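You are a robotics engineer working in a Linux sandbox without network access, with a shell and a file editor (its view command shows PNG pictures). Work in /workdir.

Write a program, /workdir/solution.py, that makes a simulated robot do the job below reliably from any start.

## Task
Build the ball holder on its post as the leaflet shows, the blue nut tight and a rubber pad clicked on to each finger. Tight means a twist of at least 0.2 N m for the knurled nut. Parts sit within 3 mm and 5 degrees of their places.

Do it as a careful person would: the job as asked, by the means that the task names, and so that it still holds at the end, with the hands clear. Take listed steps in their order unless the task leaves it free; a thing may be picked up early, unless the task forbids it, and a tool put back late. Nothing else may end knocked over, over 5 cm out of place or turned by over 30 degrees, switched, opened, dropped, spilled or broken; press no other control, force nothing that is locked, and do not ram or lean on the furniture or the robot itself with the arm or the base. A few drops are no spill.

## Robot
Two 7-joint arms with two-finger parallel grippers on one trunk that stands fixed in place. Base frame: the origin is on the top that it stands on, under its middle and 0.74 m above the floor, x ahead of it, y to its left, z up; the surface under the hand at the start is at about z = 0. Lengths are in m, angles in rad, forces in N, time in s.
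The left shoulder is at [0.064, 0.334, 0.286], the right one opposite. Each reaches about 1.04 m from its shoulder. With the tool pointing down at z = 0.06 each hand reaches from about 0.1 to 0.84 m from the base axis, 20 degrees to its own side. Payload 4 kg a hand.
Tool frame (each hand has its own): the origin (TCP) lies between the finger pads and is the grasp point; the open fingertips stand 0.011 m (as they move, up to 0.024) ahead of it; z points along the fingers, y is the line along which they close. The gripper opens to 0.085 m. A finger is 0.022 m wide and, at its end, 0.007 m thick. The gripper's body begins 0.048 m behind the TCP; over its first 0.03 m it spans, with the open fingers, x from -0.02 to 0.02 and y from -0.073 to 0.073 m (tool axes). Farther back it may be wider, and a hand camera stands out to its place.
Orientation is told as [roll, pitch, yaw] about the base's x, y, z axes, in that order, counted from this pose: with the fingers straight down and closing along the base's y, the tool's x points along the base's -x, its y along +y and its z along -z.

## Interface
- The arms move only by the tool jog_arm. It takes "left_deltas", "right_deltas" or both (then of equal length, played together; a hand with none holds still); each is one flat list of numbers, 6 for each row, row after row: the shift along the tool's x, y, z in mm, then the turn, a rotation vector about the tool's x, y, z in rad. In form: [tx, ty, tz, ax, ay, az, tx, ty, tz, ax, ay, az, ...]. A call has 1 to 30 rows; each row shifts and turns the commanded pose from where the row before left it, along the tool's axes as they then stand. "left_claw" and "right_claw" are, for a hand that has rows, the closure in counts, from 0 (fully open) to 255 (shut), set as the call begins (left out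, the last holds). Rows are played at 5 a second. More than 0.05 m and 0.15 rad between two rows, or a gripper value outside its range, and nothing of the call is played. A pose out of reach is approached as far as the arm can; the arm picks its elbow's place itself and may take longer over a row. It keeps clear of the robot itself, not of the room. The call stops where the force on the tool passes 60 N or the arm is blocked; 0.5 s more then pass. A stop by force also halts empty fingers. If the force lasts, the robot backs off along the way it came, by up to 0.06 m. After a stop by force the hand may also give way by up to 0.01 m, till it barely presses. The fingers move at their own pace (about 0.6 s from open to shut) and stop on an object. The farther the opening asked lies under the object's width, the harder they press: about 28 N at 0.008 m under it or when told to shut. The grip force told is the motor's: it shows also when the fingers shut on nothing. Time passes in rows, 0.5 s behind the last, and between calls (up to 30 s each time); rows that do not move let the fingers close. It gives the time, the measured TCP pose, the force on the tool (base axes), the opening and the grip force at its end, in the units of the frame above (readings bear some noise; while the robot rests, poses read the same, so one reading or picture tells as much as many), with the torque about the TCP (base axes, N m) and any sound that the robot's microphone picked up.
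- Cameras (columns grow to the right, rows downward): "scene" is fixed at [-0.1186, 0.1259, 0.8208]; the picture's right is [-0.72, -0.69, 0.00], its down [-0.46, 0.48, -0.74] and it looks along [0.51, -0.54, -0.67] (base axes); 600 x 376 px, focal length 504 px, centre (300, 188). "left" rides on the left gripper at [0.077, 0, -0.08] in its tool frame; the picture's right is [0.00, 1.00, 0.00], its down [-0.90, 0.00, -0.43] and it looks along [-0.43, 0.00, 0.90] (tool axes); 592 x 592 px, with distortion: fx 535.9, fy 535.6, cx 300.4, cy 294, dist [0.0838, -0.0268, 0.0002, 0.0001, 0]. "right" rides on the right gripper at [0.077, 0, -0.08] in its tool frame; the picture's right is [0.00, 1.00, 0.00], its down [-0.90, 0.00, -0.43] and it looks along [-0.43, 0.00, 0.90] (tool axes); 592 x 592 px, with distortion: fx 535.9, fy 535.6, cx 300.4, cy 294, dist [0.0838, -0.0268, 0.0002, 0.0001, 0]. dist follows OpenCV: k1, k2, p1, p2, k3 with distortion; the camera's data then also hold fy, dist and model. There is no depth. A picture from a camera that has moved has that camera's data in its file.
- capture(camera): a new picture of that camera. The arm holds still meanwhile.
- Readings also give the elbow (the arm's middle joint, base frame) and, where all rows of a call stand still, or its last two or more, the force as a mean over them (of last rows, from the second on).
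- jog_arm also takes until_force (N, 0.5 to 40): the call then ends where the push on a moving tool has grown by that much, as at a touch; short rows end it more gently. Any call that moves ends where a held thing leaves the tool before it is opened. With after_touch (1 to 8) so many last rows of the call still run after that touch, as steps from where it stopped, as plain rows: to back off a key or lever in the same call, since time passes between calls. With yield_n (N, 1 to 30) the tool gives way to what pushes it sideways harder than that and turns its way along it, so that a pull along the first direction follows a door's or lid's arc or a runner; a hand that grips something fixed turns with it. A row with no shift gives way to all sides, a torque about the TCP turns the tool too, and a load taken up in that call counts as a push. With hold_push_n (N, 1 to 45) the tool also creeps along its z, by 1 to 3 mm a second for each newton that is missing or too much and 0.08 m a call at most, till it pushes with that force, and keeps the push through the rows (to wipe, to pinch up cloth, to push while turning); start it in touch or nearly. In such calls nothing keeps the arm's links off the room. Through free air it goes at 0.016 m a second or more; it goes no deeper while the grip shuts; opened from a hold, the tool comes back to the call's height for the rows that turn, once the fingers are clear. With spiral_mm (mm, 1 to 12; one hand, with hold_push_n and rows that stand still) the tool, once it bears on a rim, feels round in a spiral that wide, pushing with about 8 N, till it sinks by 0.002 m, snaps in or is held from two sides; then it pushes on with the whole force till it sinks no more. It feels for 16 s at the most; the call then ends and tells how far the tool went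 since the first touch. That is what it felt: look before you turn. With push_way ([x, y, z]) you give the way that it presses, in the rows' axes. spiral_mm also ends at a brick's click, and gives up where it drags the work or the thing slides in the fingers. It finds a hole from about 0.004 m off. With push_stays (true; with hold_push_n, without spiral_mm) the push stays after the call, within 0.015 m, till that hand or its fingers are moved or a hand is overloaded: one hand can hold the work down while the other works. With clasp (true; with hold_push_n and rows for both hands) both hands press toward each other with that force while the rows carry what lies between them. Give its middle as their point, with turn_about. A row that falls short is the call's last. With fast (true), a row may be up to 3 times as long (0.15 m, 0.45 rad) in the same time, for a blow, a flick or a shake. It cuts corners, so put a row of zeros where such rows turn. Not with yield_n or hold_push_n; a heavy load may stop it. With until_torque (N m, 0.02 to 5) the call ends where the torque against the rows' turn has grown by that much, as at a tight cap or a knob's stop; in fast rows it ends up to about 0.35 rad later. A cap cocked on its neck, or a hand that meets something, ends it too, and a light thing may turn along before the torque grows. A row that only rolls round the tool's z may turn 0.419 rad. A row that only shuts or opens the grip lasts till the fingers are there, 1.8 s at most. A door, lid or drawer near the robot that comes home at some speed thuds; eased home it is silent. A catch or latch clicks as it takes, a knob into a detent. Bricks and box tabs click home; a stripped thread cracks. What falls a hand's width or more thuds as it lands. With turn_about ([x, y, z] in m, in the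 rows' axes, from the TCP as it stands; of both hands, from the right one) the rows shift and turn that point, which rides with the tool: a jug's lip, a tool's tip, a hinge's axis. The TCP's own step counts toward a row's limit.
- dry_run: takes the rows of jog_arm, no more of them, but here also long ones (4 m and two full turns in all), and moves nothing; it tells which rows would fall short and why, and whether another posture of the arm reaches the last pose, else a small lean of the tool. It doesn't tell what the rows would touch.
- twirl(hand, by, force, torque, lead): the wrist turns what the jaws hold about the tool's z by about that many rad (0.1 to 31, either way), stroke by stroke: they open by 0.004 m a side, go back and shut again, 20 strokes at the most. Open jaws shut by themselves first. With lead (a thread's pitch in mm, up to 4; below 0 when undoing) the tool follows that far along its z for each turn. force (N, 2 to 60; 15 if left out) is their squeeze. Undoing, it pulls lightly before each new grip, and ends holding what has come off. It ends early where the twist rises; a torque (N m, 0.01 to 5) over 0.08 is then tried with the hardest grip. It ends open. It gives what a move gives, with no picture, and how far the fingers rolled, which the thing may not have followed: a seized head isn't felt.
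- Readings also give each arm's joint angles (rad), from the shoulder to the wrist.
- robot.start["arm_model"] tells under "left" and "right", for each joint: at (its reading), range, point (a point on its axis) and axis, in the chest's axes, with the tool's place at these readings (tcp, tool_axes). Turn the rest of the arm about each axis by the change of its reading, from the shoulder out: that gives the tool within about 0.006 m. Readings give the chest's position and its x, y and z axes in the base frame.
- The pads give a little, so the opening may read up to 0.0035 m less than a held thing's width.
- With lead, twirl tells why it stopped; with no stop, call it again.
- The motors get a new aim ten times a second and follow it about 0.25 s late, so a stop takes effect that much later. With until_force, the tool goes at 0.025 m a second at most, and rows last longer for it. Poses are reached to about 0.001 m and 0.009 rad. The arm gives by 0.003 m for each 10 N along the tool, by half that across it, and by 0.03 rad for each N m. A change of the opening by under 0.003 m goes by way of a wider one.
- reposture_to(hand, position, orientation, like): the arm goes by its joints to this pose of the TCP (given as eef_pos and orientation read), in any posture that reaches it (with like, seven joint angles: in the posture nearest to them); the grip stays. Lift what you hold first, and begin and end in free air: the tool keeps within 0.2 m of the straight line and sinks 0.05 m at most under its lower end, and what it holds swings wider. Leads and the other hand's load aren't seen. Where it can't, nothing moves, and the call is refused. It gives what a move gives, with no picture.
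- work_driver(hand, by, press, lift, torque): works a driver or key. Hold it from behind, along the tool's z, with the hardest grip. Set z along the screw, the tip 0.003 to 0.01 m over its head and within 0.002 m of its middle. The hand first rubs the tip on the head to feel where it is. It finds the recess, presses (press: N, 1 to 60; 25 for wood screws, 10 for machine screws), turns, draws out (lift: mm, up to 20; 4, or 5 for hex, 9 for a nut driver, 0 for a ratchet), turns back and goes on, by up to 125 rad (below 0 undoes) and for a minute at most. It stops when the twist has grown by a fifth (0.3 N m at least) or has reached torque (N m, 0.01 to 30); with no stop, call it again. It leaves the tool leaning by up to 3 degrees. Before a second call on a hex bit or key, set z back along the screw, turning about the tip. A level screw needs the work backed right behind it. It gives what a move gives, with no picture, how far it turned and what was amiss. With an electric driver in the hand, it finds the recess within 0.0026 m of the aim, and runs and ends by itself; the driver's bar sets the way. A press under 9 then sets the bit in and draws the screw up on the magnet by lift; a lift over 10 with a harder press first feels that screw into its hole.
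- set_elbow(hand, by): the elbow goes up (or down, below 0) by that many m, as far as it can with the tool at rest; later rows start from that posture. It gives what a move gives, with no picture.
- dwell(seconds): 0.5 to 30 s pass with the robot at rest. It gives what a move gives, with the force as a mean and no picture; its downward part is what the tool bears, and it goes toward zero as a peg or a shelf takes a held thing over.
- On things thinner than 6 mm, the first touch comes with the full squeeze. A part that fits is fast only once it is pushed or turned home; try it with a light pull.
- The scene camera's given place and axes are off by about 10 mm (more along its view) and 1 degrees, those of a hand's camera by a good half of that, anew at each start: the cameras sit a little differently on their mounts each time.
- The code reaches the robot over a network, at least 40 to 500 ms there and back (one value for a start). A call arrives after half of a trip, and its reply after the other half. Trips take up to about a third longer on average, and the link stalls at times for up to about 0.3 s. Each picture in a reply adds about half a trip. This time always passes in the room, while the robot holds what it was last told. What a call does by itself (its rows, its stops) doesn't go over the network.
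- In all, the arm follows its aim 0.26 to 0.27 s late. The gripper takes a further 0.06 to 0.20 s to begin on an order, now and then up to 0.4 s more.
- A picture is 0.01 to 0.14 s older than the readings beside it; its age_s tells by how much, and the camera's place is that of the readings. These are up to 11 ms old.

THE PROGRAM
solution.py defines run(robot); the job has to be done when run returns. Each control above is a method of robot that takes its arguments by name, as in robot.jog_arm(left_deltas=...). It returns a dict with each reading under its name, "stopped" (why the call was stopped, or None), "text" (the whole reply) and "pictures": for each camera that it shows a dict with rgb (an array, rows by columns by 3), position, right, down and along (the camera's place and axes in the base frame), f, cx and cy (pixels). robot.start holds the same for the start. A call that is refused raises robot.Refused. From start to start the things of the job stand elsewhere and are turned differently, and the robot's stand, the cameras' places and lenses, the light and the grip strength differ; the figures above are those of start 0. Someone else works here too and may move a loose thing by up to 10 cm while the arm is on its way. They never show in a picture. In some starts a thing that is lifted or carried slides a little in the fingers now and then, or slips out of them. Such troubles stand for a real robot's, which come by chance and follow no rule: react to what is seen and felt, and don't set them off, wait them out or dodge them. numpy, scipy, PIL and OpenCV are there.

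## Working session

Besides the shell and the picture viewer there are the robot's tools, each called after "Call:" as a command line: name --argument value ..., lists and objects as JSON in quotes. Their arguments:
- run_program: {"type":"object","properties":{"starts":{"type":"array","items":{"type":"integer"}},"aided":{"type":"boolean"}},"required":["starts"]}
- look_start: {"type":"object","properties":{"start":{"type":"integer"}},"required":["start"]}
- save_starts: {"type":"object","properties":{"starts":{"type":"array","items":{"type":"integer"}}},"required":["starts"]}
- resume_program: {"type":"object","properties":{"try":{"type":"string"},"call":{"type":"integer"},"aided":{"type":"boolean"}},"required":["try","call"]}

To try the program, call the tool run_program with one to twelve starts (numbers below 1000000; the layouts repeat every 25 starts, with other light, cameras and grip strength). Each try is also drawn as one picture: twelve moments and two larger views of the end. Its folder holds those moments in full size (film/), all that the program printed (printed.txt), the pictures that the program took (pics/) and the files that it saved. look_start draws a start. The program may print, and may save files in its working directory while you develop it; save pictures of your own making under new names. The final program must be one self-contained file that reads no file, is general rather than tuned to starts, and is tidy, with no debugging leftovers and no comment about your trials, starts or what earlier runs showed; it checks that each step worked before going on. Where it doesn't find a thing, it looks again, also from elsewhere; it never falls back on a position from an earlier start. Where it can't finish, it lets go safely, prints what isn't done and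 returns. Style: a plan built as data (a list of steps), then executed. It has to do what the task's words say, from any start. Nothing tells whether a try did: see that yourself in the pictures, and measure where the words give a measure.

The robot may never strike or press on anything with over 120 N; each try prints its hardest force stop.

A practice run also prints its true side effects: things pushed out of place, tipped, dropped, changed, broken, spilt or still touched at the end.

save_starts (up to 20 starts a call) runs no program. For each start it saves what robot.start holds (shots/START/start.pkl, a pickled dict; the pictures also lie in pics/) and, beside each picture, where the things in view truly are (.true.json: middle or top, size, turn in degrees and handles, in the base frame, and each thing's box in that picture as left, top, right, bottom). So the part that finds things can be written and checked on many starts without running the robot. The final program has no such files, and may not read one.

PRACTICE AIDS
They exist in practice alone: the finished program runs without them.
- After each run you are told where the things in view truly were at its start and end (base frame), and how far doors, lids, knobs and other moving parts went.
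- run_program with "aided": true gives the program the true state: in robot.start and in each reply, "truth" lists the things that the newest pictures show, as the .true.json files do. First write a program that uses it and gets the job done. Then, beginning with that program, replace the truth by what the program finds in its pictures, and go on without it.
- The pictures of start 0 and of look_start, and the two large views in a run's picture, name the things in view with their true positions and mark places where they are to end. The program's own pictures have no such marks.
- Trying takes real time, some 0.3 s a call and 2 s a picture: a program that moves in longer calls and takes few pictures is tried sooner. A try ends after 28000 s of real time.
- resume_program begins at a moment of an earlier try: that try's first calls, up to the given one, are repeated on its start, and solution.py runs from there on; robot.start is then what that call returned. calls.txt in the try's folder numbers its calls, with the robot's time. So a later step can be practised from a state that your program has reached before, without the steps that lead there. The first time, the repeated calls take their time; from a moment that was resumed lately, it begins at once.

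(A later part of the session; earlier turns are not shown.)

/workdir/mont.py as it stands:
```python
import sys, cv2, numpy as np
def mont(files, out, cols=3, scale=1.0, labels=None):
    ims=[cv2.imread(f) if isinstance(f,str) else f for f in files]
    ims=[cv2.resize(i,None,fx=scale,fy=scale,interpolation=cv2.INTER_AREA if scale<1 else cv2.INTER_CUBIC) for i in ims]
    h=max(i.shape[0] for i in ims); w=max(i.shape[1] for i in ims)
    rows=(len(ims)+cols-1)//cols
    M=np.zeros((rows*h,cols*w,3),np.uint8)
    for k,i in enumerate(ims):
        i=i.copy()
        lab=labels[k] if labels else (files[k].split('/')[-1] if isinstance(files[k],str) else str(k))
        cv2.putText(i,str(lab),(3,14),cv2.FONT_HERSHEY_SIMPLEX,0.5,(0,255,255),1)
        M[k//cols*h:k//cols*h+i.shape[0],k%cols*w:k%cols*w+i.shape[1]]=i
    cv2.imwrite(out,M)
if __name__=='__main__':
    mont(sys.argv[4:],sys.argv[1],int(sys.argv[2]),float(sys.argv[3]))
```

View /workdir/view/a.png

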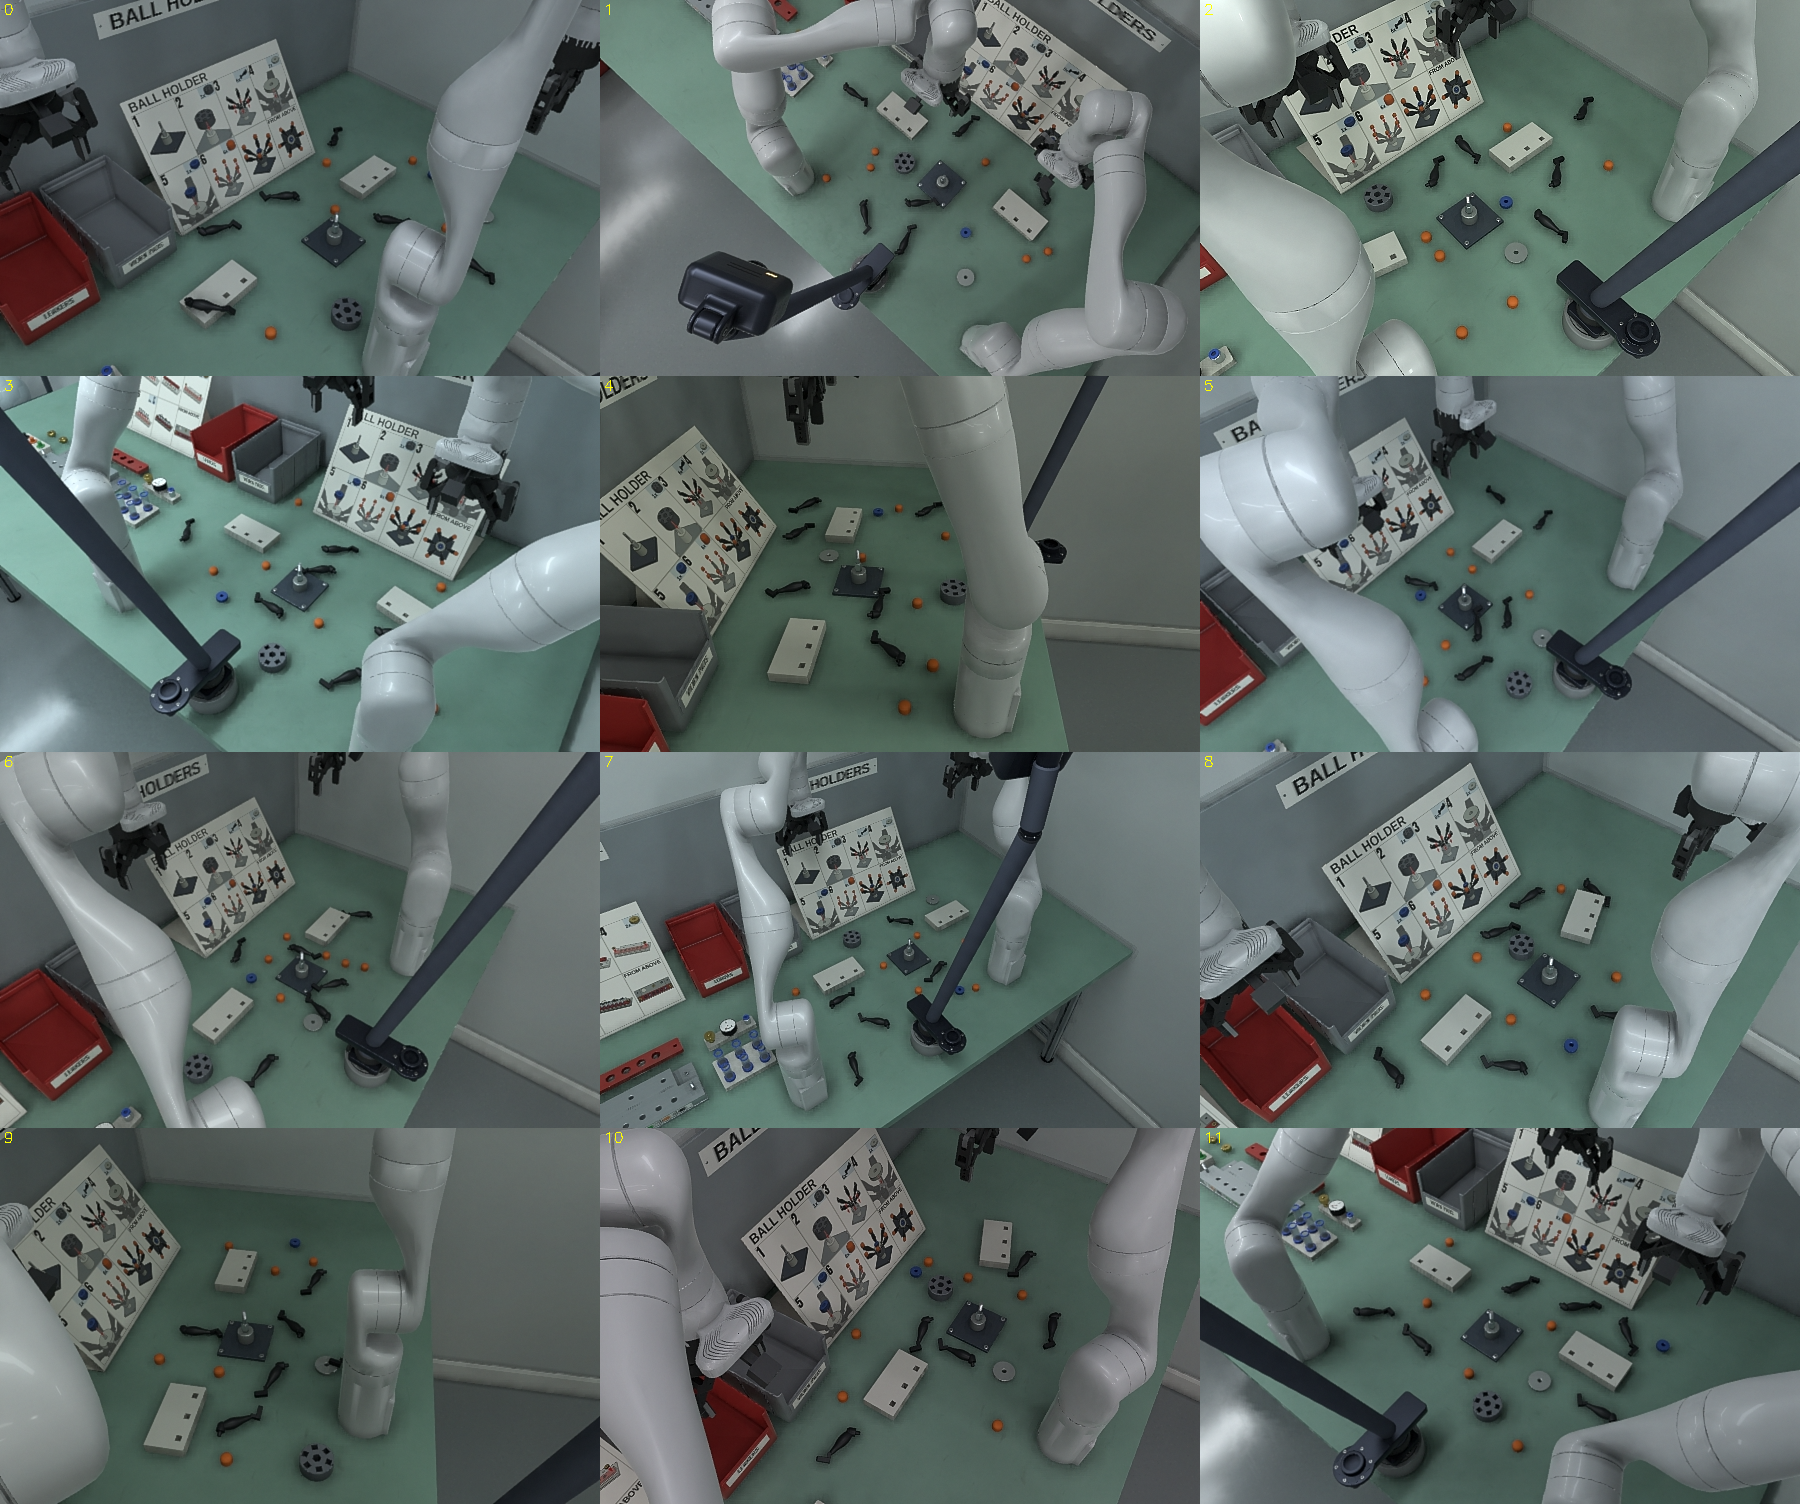

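```bash
cd /workdir; python3 -c "
import json,glob,pickle
for s in range(25):
    T={}
    for f in glob.glob(f'shots/{s}/pics/*.true.json'):
        for t in json.load(open(f))['things']:
            T[(t['name'],tuple(t['centre']))]=t
    d=pickle.load(open(f'shots/{s}/start.pkl','rb'))
    print('---',s,'L',d['left_eef_pos'],'R',d['right_eef_pos'], 'scene',d['pictures']['scene']['position'])
    from collections import Counter
    print(dict(Counter(k[0] for k in T)))
    print('  F', [(t['centre'],t['tilt']) for k,t in T.items() if k[0]=='holder finger' and abs(t['tilt']-90)>1])
    print('  O', [(k[0],t['centre'],t['yaw'],t['tilt']) for k,t in T.items() if k[0] in('holder hub','clamp disc','knurled nut','finger stand') or (k[0]=='rubber pad' and (t['tilt']>0 or t['centre'][2]>0.01))])
"; python3 -c "import matplotlib; print(matplotlib.__version__)"; pip list 2>/dev/null
```

```text
--- 0 L [0.4587, -0.0316, 0.3845] R [0.0617, -0.6766, 0.3616] scene [-0.1186  0.1259  0.8208]
{'holder hub': 1, 'holder finger': 6, 'clamp disc': 1, 'knurled nut': 1, 'rubber pad': 6, 'air coupling': 1}
  F [([0.511, -0.325, 0.01], 77), ([0.356, -0.177, 0.03], 29), ([0.491, -0.493, 0.01], 101)]
  O [('holder hub', [0.174, -0.354, 0.013], 81.0, 0), ('clamp disc', [0.124, -0.787, 0.004], 130.0, 0), ('knurled nut', [0.282, -0.821, 0.008], 20.0, 0)]
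--- 1 L [0.3596, 0.1104, 0.3727] R [0.4258, -0.1745, 0.3278] scene [-0.0336 -0.1329  1.3999]
{'holder hub': 1, 'holder finger': 6, 'clamp disc': 1, 'knurled nut': 1, 'rubber pad': 6, 'finger stand': 1}
  F [([0.349, 0.38, 0.01], 101), ([0.131, -0.011, 0.01], 101), ([0.236, 0.026, 0.011], 84)]
  O [('holder hub', [0.288, 0.136, 0.013], -113.0, 0), ('clamp disc', [0.164, -0.194, 0.004], -160.0, 0), ('knurled nut', [0.254, -0.117, 0.008], -87.0, 0), ('finger stand', [0.39, -0.195, 0.011], -90.0, 0)]
--- 2 L [0.4041, 0.2199, 0.3656] R [0.4442, -0.118, 0.3047] scene [-0.1515  0.3457  0.8393]
{'holder hub': 1, 'holder finger': 6, 'clamp disc': 1, 'knurled nut': 1, 'rubber pad': 6, 'finger stand': 1}
  F [([0.35, 0.282, 0.03], 27), ([0.192, -0.093, 0.01], 101), ([0.469, -0.1, 0.01], 101)]
  O [('holder hub', [0.482, 0.132, 0.013], -76.0, 0), ('clamp disc', [0.193, 0.002, 0.004], -22.0, 0), ('knurled nut', [0.295, -0.063, 0.008], 29.0, 0), ('finger stand', [0.39, -0.195, 0.011], -90.0, 0)]
--- 3 L [0.4585, 0.0376, 0.3841] R [0.3731, -0.2689, 0.3262] scene [-0.2551 -0.4123  0.8033]
{'holder hub': 1, 'holder finger': 6, 'knurled nut': 1, 'rubber pad': 5, 'finger stand': 2, 'leaflet': 1}
  F [([0.384, 0.019, 0.011], 92), ([0.478, 0.017, 0.01], 101), ([0.174, -0.194, 0.01], 101), ([0.331, -0.225, 0.01], 101)]
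  O [('holder hub', [0.123, -0.054, 0.013], 10.0, 0), ('knurled nut', [0.182, 0.145, 0.008], 119.0, 0), ('finger stand', [0.399, -0.224, 0.011], -97.0, 0), ('finger stand', [0.39, 0.235, 0.011], -90.0, 0)]
--- 4 L [0.3699, 0.0678, 0.3668] R [0.3927, -0.2397, 0.371] scene [0.15   0.7858 0.6457]
{'holder hub': 1, 'holder finger': 6, 'clamp disc': 1, 'knurled nut': 1, 'rubber pad': 6, 'finger stand': 1}
  F [([0.227, 0.214, 0.01], 101), ([0.26, 0.094, 0.011], 78), ([0.177, -0.301, 0.01], 101)]
  O [('holder hub', [0.108, 0.046, 0.013], 39.0, 0), ('clamp disc', [0.402, -0.064, 0.004], -149.0, 0), ('knurled nut', [0.312, -0.269, 0.008], -145.0, 0), ('finger stand', [0.39, -0.195, 0.011], -90.0, 0)]
--- 5 L [0.426, 0.1734, 0.314] R [0.4418, -0.1269, 0.2992] scene [-0.1297  0.4115  0.9222]
{'holder hub': 1, 'holder finger': 6, 'clamp disc': 1, 'knurled nut': 1, 'rubber pad': 5, 'finger stand': 2}
  F [([0.185, 0.133, 0.01], 101)]
  O [('holder hub', [0.083, 0.098, 0.013], -97.0, 0), ('clamp disc', [0.113, -0.032, 0.004], -64.0, 0), ('knurled nut', [0.421, 0.073, 0.008], 73.0, 0), ('finger stand', [0.39, -0.195, 0.011], -90.0, 0), ('finger stand', [0.39, 0.235, 0.011], -90.0, 0)]
--- 6 L [0.5405, 0.054, 0.3152] R [0.4279, -0.4783, 0.3481] scene [-0.1194  0.4346  0.8001]
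{'holder hub': 1, 'holder finger': 6, 'clamp disc': 1, 'knurled nut': 1, 'rubber pad': 6, 'parts bin': 1}
  F [([0.458, -0.099, 0.01], 101), ([0.169, -0.064, 0.01], 101), ([0.266, -0.423, 0.01], 101), ([0.183, -0.141, 0.011], 100)]
  O [('holder hub', [0.287, 0.218, 0.013], 146.0, 0), ('clamp disc', [0.157, -0.023, 0.004], -110.0, 0), ('knurled nut', [0.362, -0.041, 0.008], 9.0, 0)]
--- 7 L [0.5421, 0.0369, 0.3236] R [0.4463, -0.4564, 0.3827] scene [-0.5155  0.4822  1.0996]
{'holder hub': 1, 'holder finger': 5, 'clamp disc': 1, 'knurled nut': 1, 'rubber pad': 5, 'leaflet': 1, 'parts bin': 1, 'finger stand': 1}
  F [([0.131, 0.088, 0.01], 101), ([0.041, 0.207, 0.01], 101)]
  O [('holder hub', [0.427, -0.026, 0.013], 42.0, 0), ('clamp disc', [0.437, -0.362, 0.004], 151.0, 0), ('knurled nut', [0.075, -0.171, 0.008], 172.0, 0), ('finger stand', [0.324, 0.084, 0.011], -91.0, 0)]
--- 8 L [0.4596, -0.0178, 0.3847] R [0.1658, -0.662, 0.3184] scene [0.0175 0.0377 0.9393]
{'holder hub': 1, 'holder finger': 6, 'clamp disc': 1, 'knurled nut': 1, 'rubber pad': 6, 'finger stand': 1}
  F [([0.437, -0.122, 0.01], 101), ([0.157, -0.49, 0.01], 101), ([0.265, -0.266, 0.01], 101), ([0.37, -0.754, 0.01], 77)]
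  O [('holder hub', [0.411, -0.506, 0.013], 150.0, 0), ('clamp disc', [0.091, -0.653, 0.004], -46.0, 0), ('knurled nut', [0.188, -0.379, 0.008], -64.0, 0), ('finger stand', [0.353, -0.67, 0.011], -72.0, 0)]
--- 9 L [0.4542, -0.0703, 0.3844] R [0.0618, -0.6767, 0.3844] scene [0.081  0.2393 0.7877]
{'holder hub': 1, 'holder finger': 6, 'clamp disc': 1, 'knurled nut': 1, 'rubber pad': 6, 'air coupling': 1}
  F [([0.279, -0.279, 0.01], 101), ([0.415, -0.485, 0.01], 101)]
  O [('holder hub', [0.13, -0.218, 0.013], -72.0, 0), ('clamp disc', [0.141, -0.439, 0.004], -22.0, 0), ('knurled nut', [0.271, -0.831, 0.008], 127.0, 0)]
--- 10 L [0.4598, -0.0033, 0.3847] R [0.4123, -0.596, 0.3292] scene [0.1184 0.1351 0.9402]
{'holder hub': 1, 'holder finger': 5, 'clamp disc': 1, 'knurled nut': 1, 'rubber pad': 6, 'finger stand': 1, 'leaflet': 1}
  F [([0.415, -0.099, 0.01], 101), ([0.319, -0.395, 0.01], 101)]
  O [('holder hub', [0.432, -0.524, 0.013], 173.0, 0), ('clamp disc', [0.216, -0.407, 0.004], -71.0, 0), ('knurled nut', [0.505, -0.539, 0.008], 13.0, 0), ('finger stand', [0.383, -0.716, 0.011], -68.0, 0)]
--- 11 L [0.5434, 0.0004, 0.3086] R [0.361, -0.2848, 0.3574] scene [-0.1378 -0.3609  0.8977]
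{'holder hub': 1, 'holder finger': 6, 'clamp disc': 1, 'knurled nut': 1, 'rubber pad': 5, 'leaflet': 1, 'finger stand': 1}
  F [([0.2, 0.27, 0.01], 101), ([0.204, 0.139, 0.01], 101), ([0.494, -0.093, 0.01], 101)]
  O [('holder hub', [0.17, -0.081, 0.013], 108.0, 0), ('clamp disc', [0.283, -0.129, 0.004], 130.0, 0), ('knurled nut', [0.51, -0.292, 0.008], 157.0, 0), ('finger stand', [0.39, -0.195, 0.011], -90.0, 0)]
--- 12 L [0.503, 0.3838, 0.2774] R [0.4531, -0.0785, 0.3639] scene [-0.1739 -0.3984  0.8792]
{'holder hub': 1, 'holder finger': 6, 'knurled nut': 1, 'rubber pad': 5, 'parts bin': 2, 'air coupling': 1}
  F [([0.401, 0.41, 0.01], 101), ([0.31, 0.149, 0.01], 101), ([0.476, 0.286, 0.01], 101)]
  O [('holder hub', [0.448, 0.105, 0.013], 151.0, 0), ('knurled nut', [0.284, -0.175, 0.008], 39.0, 0)]
--- 13 L [0.4312, 0.3309, 0.3199] R [0.3763, -0.0026, 0.3797] scene [-0.0926  0.5041  0.9261]
{'holder hub': 1, 'holder finger': 5, 'clamp disc': 1, 'knurled nut': 1, 'rubber pad': 5, 'finger stand': 1, 'parts bin': 1, 'air coupling': 1}
  F [([0.446, -0.004, 0.01], 101), ([0.438, 0.364, 0.01], 101)]
  O [('holder hub', [0.182, -0.155, 0.013], -157.0, 0), ('clamp disc', [0.439, 0.103, 0.004], 115.0, 0), ('knurled nut', [0.217, 0.18, 0.008], 150.0, 0), ('finger stand', [0.39, 0.235, 0.011], -90.0, 0)]
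--- 14 L [0.4576, -0.0427, 0.3846] R [0.1681, -0.6627, 0.3294] scene [-0.2343  0.3825  1.0605]
{'holder hub': 1, 'holder finger': 6, 'clamp disc': 1, 'knurled nut': 1, 'rubber pad': 6, 'air coupling': 1}
  F [([0.302, -0.135, 0.01], 101), ([0.153, -0.457, 0.01], 101)]
  O [('holder hub', [0.398, -0.369, 0.013], -124.0, 0), ('clamp disc', [0.461, -0.828, 0.004], 104.0, 0), ('knurled nut', [0.305, -0.68, 0.008], 136.0, 0)]
--- 15 L [0.4624, 0.2855, 0.3427] R [0.4324, -0.1562, 0.318] scene [0.0597 0.3559 1.0111]
{'holder hub': 1, 'holder finger': 6, 'clamp disc': 1, 'knurled nut': 1, 'rubber pad': 6, 'finger stand': 1}
  F [([0.16, 0.205, 0.01], 101), ([0.511, 0.103, 0.01], 101), ([0.141, 0.087, 0.01], 101)]
  O [('holder hub', [0.35, 0.12, 0.013], 178.0, 0), ('clamp disc', [0.483, -0.07, 0.004], -115.0, 0), ('knurled nut', [0.352, -0.081, 0.008], -104.0, 0), ('finger stand', [0.39, -0.195, 0.011], -90.0, 0)]
--- 16 L [0.4593, 0.0239, 0.3609] R [0.4067, -0.3606, 0.316] scene [-0.415   0.5629  0.7181]
{'holder hub': 1, 'holder finger': 5, 'clamp disc': 1, 'knurled nut': 1, 'rubber pad': 5, 'leaflet': 1, 'finger stand': 1, 'parts bin': 1}
  F [([0.375, -0.204, 0.01], 101), ([0.399, 0.059, 0.01], 101), ([0.332, -0.295, 0.01], 101)]
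  O [('holder hub', [0.073, -0.137, 0.013], -95.0, 0), ('clamp disc', [0.054, -0.243, 0.004], 7.0, 0), ('knurled nut', [0.345, -0.119, 0.008], -51.0, 0), ('finger stand', [0.276, -0.29, 0.011], -93.0, 0)]
--- 17 L [0.4167, 0.4686, 0.3546] R [0.3761, -0.0023, 0.2999] scene [0.018  0.1249 1.0641]
{'holder hub': 1, 'holder finger': 6, 'clamp disc': 1, 'knurled nut': 1, 'rubber pad': 6, 'air coupling': 1}
  F [([0.256, 0.18, 0.01], 101), ([0.264, 0.307, 0.01], 101), ([0.379, 0.047, 0.011], 99)]
  O [('holder hub', [0.482, 0.177, 0.013], 77.0, 0), ('clamp disc', [0.289, -0.078, 0.004], -46.0, 0), ('knurled nut', [0.344, -0.323, 0.008], 69.0, 0)]
--- 18 L [0.4197, 0.1882, 0.3132] R [0.4284, -0.167, 0.3555] scene [-0.0978  0.3517  0.8344]
{'holder hub': 1, 'holder finger': 6, 'clamp disc': 1, 'knurled nut': 1, 'rubber pad': 6, 'leaflet': 1}
  F [([0.281, 0.137, 0.01], 101), ([0.239, 0.022, 0.01], 101)]
  O [('holder hub', [0.367, 0.23, 0.013], 106.0, 0), ('clamp disc', [0.045, -0.158, 0.004], 179.0, 0), ('knurled nut', [0.181, -0.206, 0.008], -43.0, 0)]
--- 19 L [0.4564, -0.0569, 0.3846] R [0.0618, -0.6765, 0.3479] scene [-0.0783  0.2947  0.6784]
{'holder hub': 1, 'holder finger': 6, 'clamp disc': 1, 'knurled nut': 1, 'rubber pad': 6, 'air coupling': 1}
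  F [([0.425, -0.126, 0.01], 101), ([0.243, -0.238, 0.01], 101)]
  O [('holder hub', [0.176, -0.436, 0.013], -171.0, 0), ('clamp disc', [0.277, -0.787, 0.004], -140.0, 0), ('knurled nut', [0.093, -0.488, 0.008], 57.0, 0)]
--- 20 L [0.4233, 0.1793, 0.3097] R [0.4247, -0.1762, 0.3703] scene [-0.1842  0.4836  0.8562]
{'holder hub': 1, 'holder finger': 6, 'clamp disc': 1, 'knurled nut': 1, 'rubber pad': 5, 'finger stand': 2}
  F [([0.454, -0.095, 0.01], 101), ([0.134, 0.124, 0.01], 101), ([0.251, 0.039, 0.01], 101), ([0.232, -0.322, 0.012], 37)]
  O [('holder hub', [0.447, 0.034, 0.013], -23.0, 0), ('clamp disc', [0.078, -0.236, 0.004], 96.0, 0), ('knurled nut', [0.239, 0.154, 0.008], -48.0, 0), ('finger stand', [0.39, 0.235, 0.011], -90.0, 0), ('finger stand', [0.39, -0.195, 0.011], -90.0, 0)]
--- 21 L [0.4375, 0.1414, 0.2925] R [0.4759, -0.263, 0.3226] scene [-0.2735  0.499   0.7154]
{'holder hub': 1, 'holder finger': 6, 'clamp disc': 1, 'knurled nut': 1, 'rubber pad': 5, 'leaflet': 1, 'parts bin': 1}
  F [([0.149, 0.142, 0.01], 101), ([0.3, 0.063, 0.01], 77), ([0.373, -0.193, 0.01], 101)]
  O [('holder hub', [0.397, 0.194, 0.013], -146.0, 0), ('clamp disc', [0.023, 0.145, 0.004], 111.0, 0), ('knurled nut', [0.214, -0.291, 0.008], -100.0, 0)]
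--- 22 L [0.4487, 0.3069, 0.3511] R [0.5363, -0.089, 0.276] scene [-0.0322 -0.0864  1.047 ]
{'holder hub': 1, 'holder finger': 6, 'clamp disc': 1, 'knurled nut': 1, 'rubber pad': 6, 'leaflet': 1}
  F [([0.399, 0.039, 0.011], 94), ([0.22, 0.221, 0.01], 101), ([0.365, -0.336, 0.01], 101)]
  O [('holder hub', [0.235, 0.403, 0.013], 167.0, 0), ('clamp disc', [0.28, -0.161, 0.004], 172.0, 0), ('knurled nut', [0.154, 0.05, 0.008], -122.0, 0)]
--- 23 L [0.4415, 0.3176, 0.3802] R [0.3718, -0.0582, 0.3163] scene [-0.2019  0.4839  0.8575]
{'holder hub': 1, 'holder finger': 5, 'clamp disc': 1, 'knurled nut': 1, 'rubber pad': 6, 'leaflet': 1, 'finger stand': 1}
  F [([0.12, 0.136, 0.01], 101), ([0.388, 0.406, 0.01], 101), ([0.395, -0.257, 0.01], 101)]
  O [('holder hub', [0.161, 0.001, 0.013], -60.0, 0), ('clamp disc', [0.416, 0.082, 0.004], -57.0, 0), ('knurled nut', [0.04, -0.108, 0.008], -164.0, 0), ('finger stand', [0.336, -0.199, 0.011], -94.0, 0)]
--- 24 L [0.5415, -0.0454, 0.2954] R [0.0681, -0.8054, 0.2922] scene [0.0534 0.1068 0.9463]
{'holder hub': 1, 'holder finger': 6, 'clamp disc': 1, 'knurled nut': 1, 'rubber pad': 6, 'parts bin': 1}
  F [([0.265, -0.25, 0.01], 101), ([0.156, -0.171, 0.01], 101)]
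  O [('holder hub', [0.166, -0.6, 0.013], -137.0, 0), ('clamp disc', [0.295, -0.588, 0.004], 17.0, 0), ('knurled nut', [0.108, -0.738, 0.008], -90.0, 0)]Traceback (most recent call last):
  File "<string>", line 1, in <module>
    import matplotlib; print(matplotlib.__version__)
    ^^^^^^^^^^^^^^^^^
ModuleNotFoundError: No module named 'matplotlib'
```

```bash
cd /workdir; which gcc g++ cc; cat > base0.py <<'E'
import numpy as np, cv2, time, pickle, sys, os
from scipy.spatial.transform import Rotation as Rot
R0=np.diag([-1.,1,-1])
def rot(v): return Rot.from_rotvec(v).as_matrix()
def Rz(a): return rot([0,0,a])
def Ry(a): return rot([0,a,0])
def Rx(a): return rot([a,0,0])
class B:
    def __init__(s,robot):
        s.r=robot; s.last=robot.start; s.n=0
    def pose(s,h):
        return np.array(s.last[h+'_eef_pos']), Rot.from_euler('xyz',s.last[h+'_orientation']).as_matrix()@R0
    def rows(s,p,R,way,step=0.04,turn=0.12):
        out=[]
        for q,Q in way:
            q=np.array(q,float)
            w=Rot.from_matrix(R.T@Q).as_rotvec()
            n=max(1,int(np.ceil(max(np.linalg.norm(q-p)/step,np.linalg.norm(w)/turn))))
            d=(q-p)/n
            for i in range(n):
                out.append(list(R.T@d*1000)+list(w/n)); R=R@rot(w/n)
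            p=q
        return out
    def go(s,h,way,step=0.04,turn=0.12,claw=None,**kw):
        p,R=s.pose(h)
        rows=s.rows(p,R,way,step,turn)
        while rows:
            a={h+'_deltas':[float(x) for r in rows[:30] for x in r]}
            if claw is not None: a[h+'_claw']=claw
            s.last=s.r.jog_arm(**a,**kw); rows=rows[30:]
            if s.last['stopped']: print('STOP',s.last['stopped']); break
        p,R=s.pose(h)
        print(h,'t',s.last['clock'],'err',np.round((p-way[-1][0])*1000,1),np.round(Rot.from_matrix(R@way[-1][1].T).as_rotvec(),3),'q',s.last[h+'_joint angles'],'F',s.last[h+'_wrist_force'],list(s.last.get('pictures',{})))
        return s.last
    def snap(s,h,name=None):
        r=s.r.capture(camera=h)
        if s.n==0: print(r['text'], r.keys())
        s.n+=1
        return r
def campose(c,target,yaw):
    """tool pose that puts the camera at c looking at target; yaw = heading of picture's down"""
    c=np.array(c,float); a=np.array(target,float)-c; a/=np.linalg.norm(a)
    d=np.array([np.cos(yaw),np.sin(yaw),0.]); r=np.cross(d,a); r/=np.linalg.norm(r); d=np.cross(a,r)
    C=np.array([r,d,a]).T
    Ct=np.array([[0,1,0],[-0.9025,0,-0.4307],[-0.4307,0,0.9025]]).T
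    R=C@Ct.T
    u,_,vt=np.linalg.svd(R); R=u@vt
    return c-R@np.array([0.077,0,-0.08]),R
E
cat base0.py > solution.py; cat >> solution.py <<'E'
def run(robot):
    b=B(robot)
    print(os.getcwd(), os.listdir('.'), sys.version, os.cpu_count())
    b.go('left',[([0.35,0.40,0.37],R0)])
    print(b.last['text'])
    for c,t in [([0.36,0.02,0.40],[0.66,0.02,0.10])]:
        b.go('right',[campose(c,t,0)]); b.snap('right')
    for y in (-0.1,0.0,0.1):
        b.go('right',[campose([0.46,y,0.30],[0.66,y,0.17],0)]); b.snap('right')
    for y in (0.1,0.0,-0.1):
        b.go('right',[campose([0.44,y,0.22],[0.62,y,0.09],0)]); b.snap('right')
    b.go('right',[([0.33,0.02,0.25],R0)]); b.snap('right')
    b.go('right',[([0.30,0.02,0.13],R0)]); b.snap('right')
E
```

```text
which: no gcc in (/usr/local/sbin:/usr/local/bin:/usr/sbin:/usr/bin:/sbin:/bin)
which: no g++ in (/usr/local/sbin:/usr/local/bin:/usr/sbin:/usr/bin:/sbin:/bin)
which: no cc in (/usr/local/sbin:/usr/local/bin:/usr/sbin:/usr/bin:/sbin:/bin)
```

Call:
run_program --starts '[1]' --aided true

```text
start 1: the program ran to its end; ended at 20 s after 19 calls; force stops 0; side effects: none; picture: runs/004_start1/film.png
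truly, at the start (base frame, m): holder hub middle [0.288, 0.136, 0.013], turned -113.0 degrees; holder finger middle [0.106, 0.115, 0.009], turned 87.0 degrees; holder finger middle [0.349, 0.38, 0.01], turned 129.0 degrees; holder finger middle [0.131, -0.011, 0.01], turned -128.0 degrees; holder finger middle [0.488, 0.079, 0.009], turned -147.0 degrees; holder finger middle [0.236, 0.026, 0.011], turned 171.0 degrees; holder finger middle [0.489, -0.198, 0.009], turned -85.0 degrees; clamp disc middle [0.164, -0.194, 0.004], turned -160.0 degrees; knurled nut middle [0.254, -0.117, 0.008], turned -87.0 degrees; rubber pad middle [0.113, 0.268, 0.009], turned -131.0 degrees; rubber pad middle [0.218, 0.198, 0.009], turned 87.0 degrees; rubber pad middle [0.261, 0.22, 0.009], turned 64.0 degrees; rubber pad middle [0.31, -0.284, 0.009], turned -10.0 degrees; rubber pad middle [0.364, -0.314, 0.009], turned -170.0 degrees; rubber pad middle [0.444, -0.03, 0.009], turned 128.0 degrees; finger stand middle [0.39, -0.195, 0.011], turned -90.0 degrees
truly, at the end (base frame, m): holder hub middle [0.288, 0.136, 0.013], turned -113.0 degrees; holder finger middle [0.106, 0.115, 0.009], turned 87.0 degrees; holder finger middle [0.349, 0.38, 0.01], turned 129.0 degrees; holder finger middle [0.131, -0.011, 0.01], turned -128.0 degrees; holder finger middle [0.488, 0.079, 0.009], turned -147.0 degrees; holder finger middle [0.236, 0.026, 0.011], turned 171.0 degrees; clamp disc middle [0.164, -0.194, 0.004], turned -160.0 degrees; knurled nut middle [0.254, -0.117, 0.008], turned -87.0 degrees; rubber pad middle [0.113, 0.268, 0.009], turned -131.0 degrees; rubber pad middle [0.218, 0.198, 0.009], turned 87.0 degrees; rubber pad middle [0.261, 0.22, 0.009], turned 64.0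 degrees; rubber pad middle [0.31, -0.284, 0.009], turned -10.0 degrees; rubber pad middle [0.444, -0.03, 0.009], turned 128.0 degrees; finger stand middle [0.39, 0.235, 0.011], turned -90.0 degrees; finger stand middle [0.39, -0.195, 0.011], turned -90.0 degrees; leaflet middle [0.659, 0.025, 0.133], turned -88.0 degrees
/workdir/runs/004_start1 ['.link', 'solution.py', 'printed.txt', 'pics'] 3.13.15 (main, Aug  5 2026, 12:25:43) [GCC 15.3.0] 2
left t 3.7 err [-0.8 -1.  -0.2] [-0.003  0.002 -0.002] q [1.265, -0.267, 1.206, 1.719, 0.244, 1.524, 3.06] F [-0.5, 0.2, 0.2] []
clock: 3.7
left_eef_pos: [0.3492, 0.399, 0.3698]
left_orientation: [-0.003, 0.002, -0.002]
left_wrist_force: [-0.5, 0.2, 0.2]
left_moment: [0.02, -0.03, 0.03]
left_width: 0.0849
left_grip_force: 0.1
left_joint angles: [1.265, -0.267, 1.206, 1.719, 0.244, 1.524, 3.06]
left_elbow: [0.0361, 0.4316, 0.6903]
right_eef_pos: [0.4257, -0.1746, 0.3278]
right_orientation: [0.002, -0.002, -0.002]
right_wrist_force: [0.3, 0.1, 0.7]
right_moment: [0.01, 0.02, -0.01]
right_width: 0.0852
right_grip_force: 0.1
right_joint angles: [-0.199, 0.302, -0.808, 1.532, 0.22, 1.4, 2.517]
right_elbow: [0.1751, -0.3615, 0.6898]
left joints allow a turn about the tool's z of: [0.873, -6.283]
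chest position: [0.0001, -0.0, 0.2858]
chest axes: [[1.0, 0.0, 0.0], [0.0, 1.0, 0.0], [0.0, 0.0, 1.0]]
right t 5.5 err [0.8 0.  0.7] [-0.002  0.003  0.001] q [0.41, 0.45, -0.738, 1.311, 0.609, 1.351, 1.976] F [0.4, 0.6, 0.0] []
taken dict_keys(['stopped', 'text', 'taken', 'truth', 'pictures'])
right t 7.4 err [ 0.5 -1.4  0.7] [-0.002 -0.002 -0.001] q [0.136, 0.403, -0.621, 1.709, 0.826, 0.806, 1.972] F [0.0, -0.9, 1.2] []
right t 9.1 err [-2.6  2.1  0.5] [-0.     0.     0.002] q [0.394, 0.539, -0.593, 1.499, 0.885, 0.979, 1.834] F [0.0, -0.5, 1.1] []
right t 10.5 err [-0.3 -1.4 -1.6] [-0.002  0.001 -0.001] q [0.606, 0.703, -0.56, 1.21, 0.913, 1.143, 1.81] F [0.3, -0.4, 0.7] []
right t 12.2 err [ 1.2  0.6 -1.2] [ 0.004  0.001 -0.002] q [0.62, 0.766, -0.525, 1.356, 0.953, 0.998, 1.669] F [-0.5, 0.9, 0.1] []
right t 14.0 err [-0.6  1.  -1.2] [ 0.    -0.002  0.002] q [0.44, 0.614, -0.524, 1.649, 0.976, 0.826, 1.663] F [-0.8, 0.3, 0.6] []
right t 15.5 err [ 0.1 -1.3  1.9] [ 0.002 -0.006  0.003] q [0.216, 0.483, -0.525, 1.868, 0.981, 0.649, 1.752] F [-0.7, -0.1, -0.1] []
right t 18.0 err [1.3 1.4 2.3] [-0.005  0.004  0.   ] q [0.372, 0.504, -0.834, 1.553, 0.382, 1.262, 1.878] F [0.0, -0.6, -0.6] []
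right t 19.7 err [ 2.1  0.5 -0.7] [ 0.002  0.002 -0.   ] q [0.468, 0.62, -0.742, 1.824, 0.52, 0.902, 1.693] F [-0.2, 0.6, 0.3] []
```

```bash
cd /workdir; ls -la runs/004_start1 runs/004_start1/pics; cat runs/004_start1/calls.txt | cut -c1-200; python3 mont.py view/a.png 3 1 $(ls runs/004_start1/pics/*right.png | tail -9)
```

```text
runs/004_start1:
total 1100
drwxr-xr-x 4 agent agent    4096 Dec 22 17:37 .
drwxr-xr-x 4 agent agent    4096 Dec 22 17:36 ..
-rw-r--r-- 1 agent agent     326 Jan  1  1970 calls.txt
drwxr-xr-x 2 agent agent    4096 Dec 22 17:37 film
-rw-r--r-- 1 agent agent 1094767 Jan  1  1970 film.png
drwxr-xr-x 2 agent agent    4096 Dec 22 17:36 pics
-rw-r--r-- 1 agent agent    2269 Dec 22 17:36 printed.txt
-rw-r--r-- 1 agent agent    2774 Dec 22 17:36 solution.py

runs/004_start1/pics:
total 4576
drwxr-xr-x 2 agent agent   4096 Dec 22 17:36 .
drwxr-xr-x 4 agent agent   4096 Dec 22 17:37 ..
-rw-r--r-- 1 agent agent    274 Jan  1  1970 000_left.json
-rw-r--r-- 1 agent agent 403156 Jan  1  1970 000_left.png
-rw-r--r-- 1 agent agent    272 Jan  1  1970 000_right.json
-rw-r--r-- 1 agent agent 377634 Jan  1  1970 000_right.png
-rw-r--r-- 1 agent agent    200 Jan  1  1970 000_scene.json
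-rw-r--r-- 1 agent agent 301613 Jan  1  1970 000_scene.png
-rw-r--r-- 1 agent agent    274 Jan  1  1970 004_right.json
-rw-r--r-- 1 agent agent 402012 Jan  1  1970 004_right.png
-rw-r--r-- 1 agent agent    275 Jan  1  1970 006_right.json
-rw-r--r-- 1 agent agent 387025 Jan  1  1970 006_right.png
-rw-r--r-- 1 agent agent    271 Jan  1  1970 008_right.json
-rw-r--r-- 1 agent agent 405259 Jan  1  1970 008_right.png
-rw-r--r-- 1 agent agent    275 Jan  1  1970 011_right.json
-rw-r--r-- 1 agent agent 394935 Jan  1  1970 011_right.png
-rw-r--r-- 1 agent agent    272 Jan  1  1970 013_right.json
-rw-r--r-- 1 agent agent 397488 Jan  1  1970 013_right.png
-rw-r--r-- 1 agent agent    273 Jan  1  1970 015_right.json
-rw-r--r-- 1 agent agent 405469 Jan  1  1970 015_right.png
-rw-r--r-- 1 agent agent    270 Jan  1  1970 017_right.json
-rw-r--r-- 1 agent agent 396900 Jan  1  1970 017_right.png
-rw-r--r-- 1 agent agent    273 Jan  1  1970 020_right.json
-rw-r--r-- 1 agent agent 381370 Jan  1  1970 020_right.png
-rw-r--r-- 1 agent agent    271 Jan  1  1970 022_right.json
-rw-r--r-- 1 agent agent 351600 Jan  1  1970 022_right.png
1 3.7 s jog_arm
2 5.5 s jog_arm
3 5.7 s capture
4 7.4 s jog_arm
5 7.5 s capture
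6 9.1 s jog_arm
7 9.2 s capture
8 10.5 s jog_arm
9 10.7 s capture
10 12.2 s jog_arm
11 12.4 s capture
12 14.0 s jog_arm
13 14.1 s capture
14 15.5 s jog_arm
15 15.6 s capture
16 18.0 s jog_arm
17 18.1 s capture
18 19.7 s jog_arm
19 19.8 s capture
```

View /workdir/view/a.png

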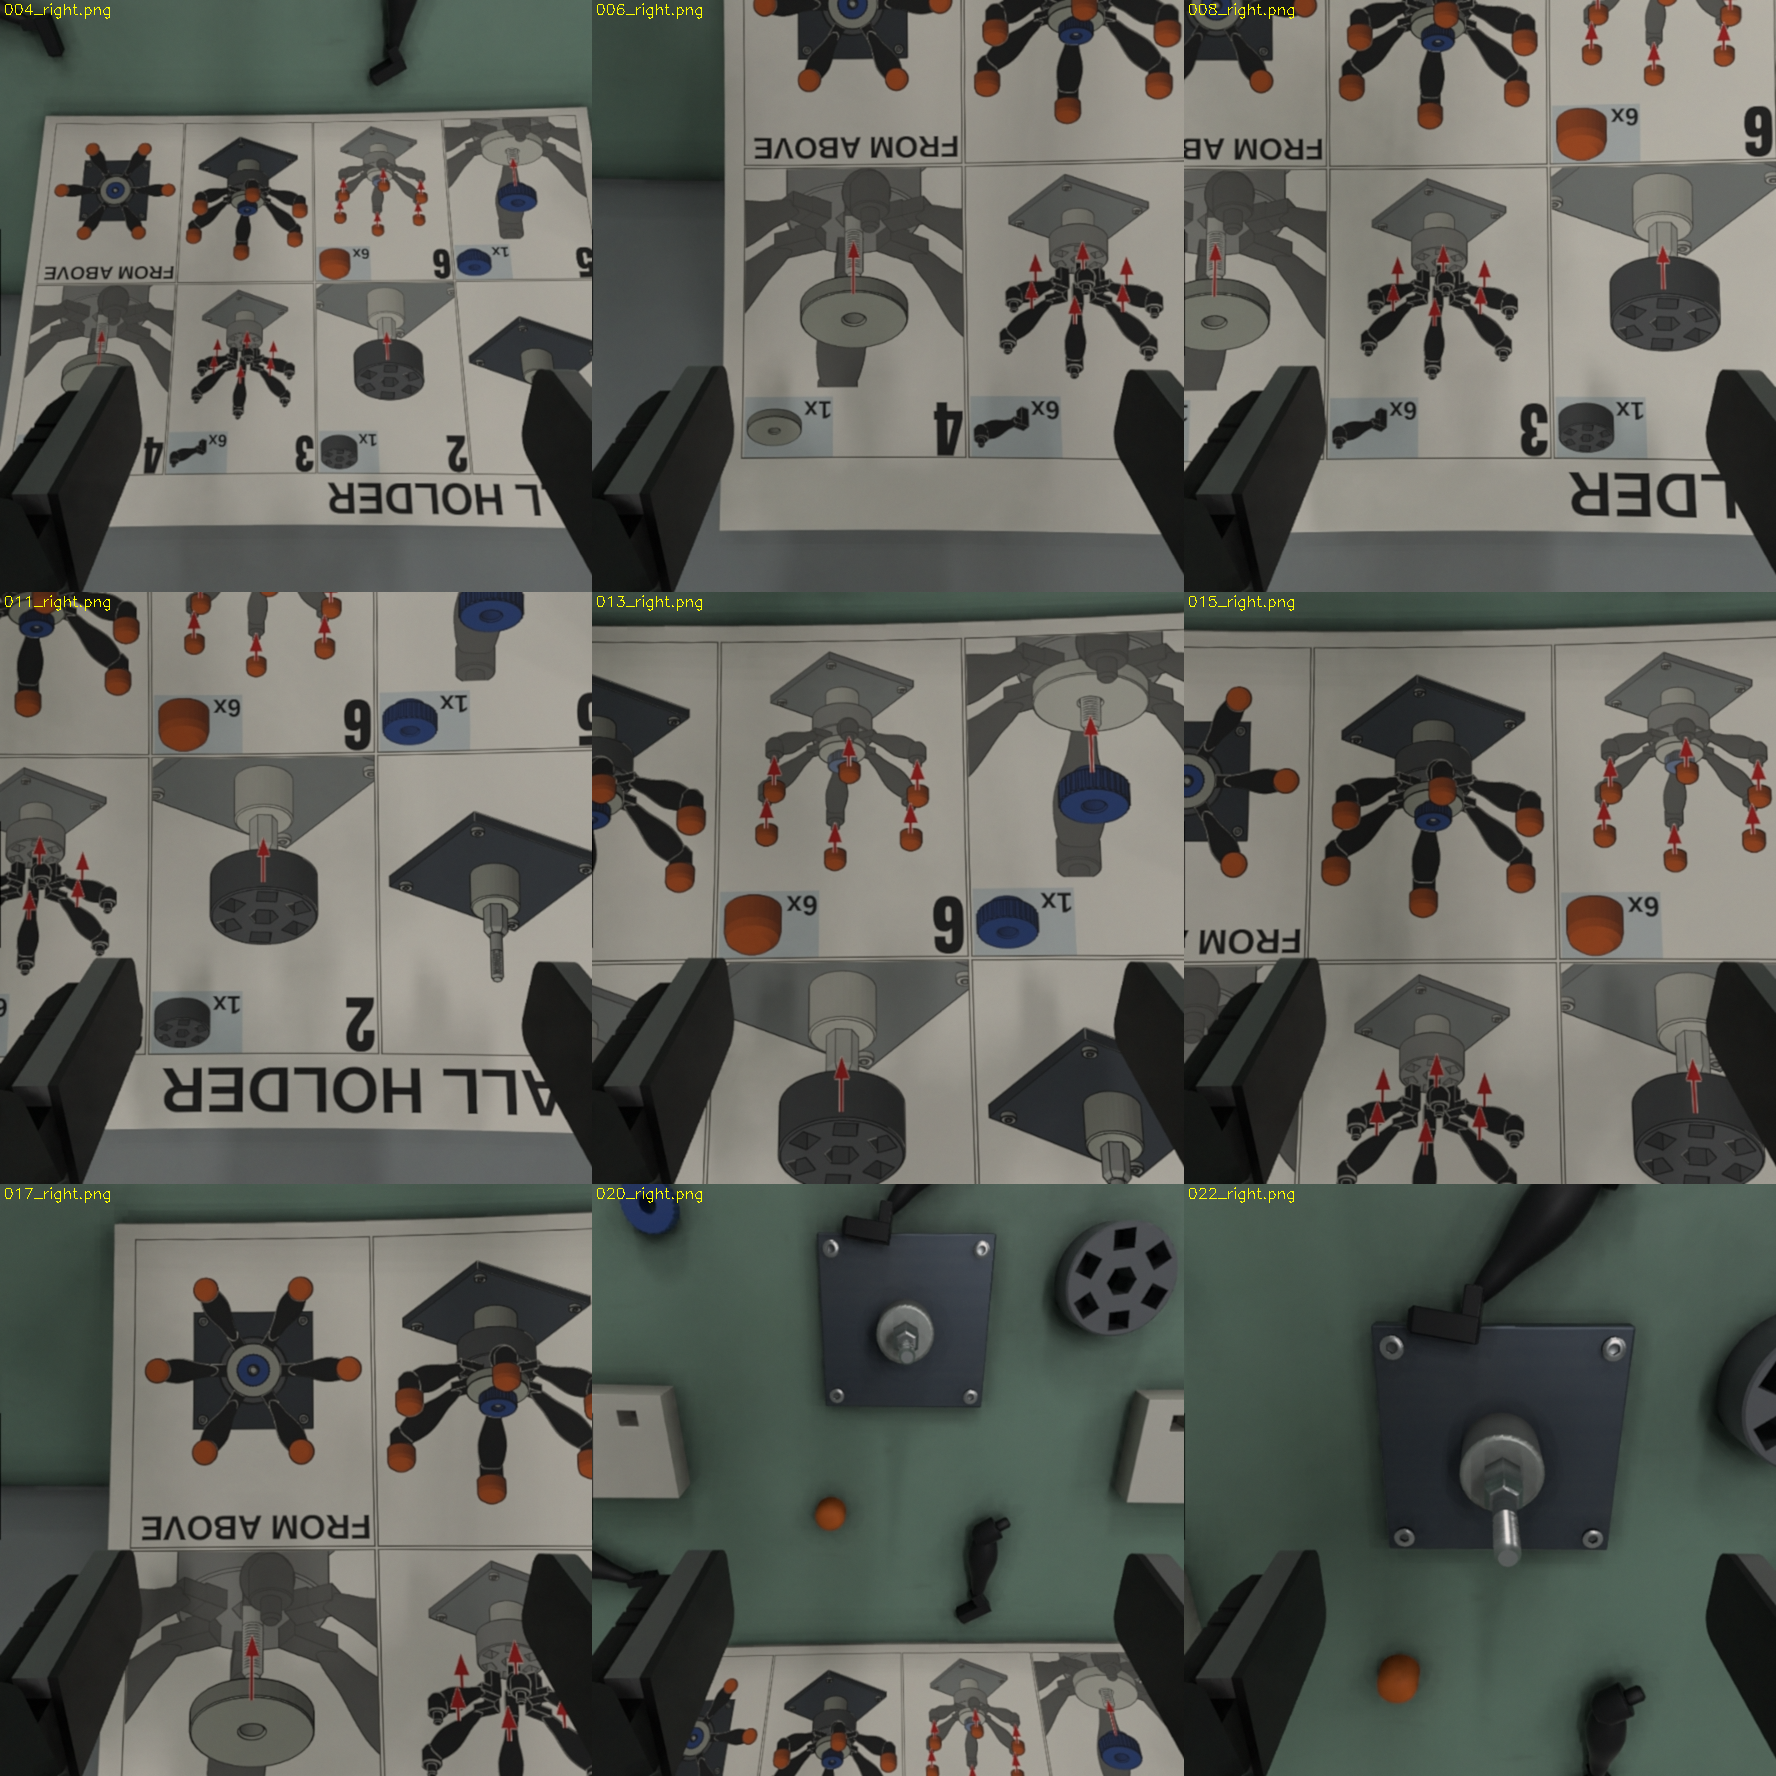

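```bash
cd /workdir; python3 -c "
import cv2,numpy as np
from mont import mont
def c(n,x0,y0,w,h,flip=True):
    i=cv2.imread(f'runs/004_start1/pics/{n:03d}_right.png')[y0:y0+h,x0:x0+w]
    i=(255*(i/255.)**0.6).astype(np.uint8)
    return cv2.resize(i[::-1,::-1] if flip else i,None,fx=2,fy=2,interpolation=cv2.INTER_CUBIC)
mont([c(6,140,160,230,300),c(6,362,160,230,300),c(13,370,40,222,330),c(13,130,40,250,330),c(15,130,40,250,330),c(17,130,50,250,330)],'view/a.png',3,1.2)
"
```

```text
(no output)
```

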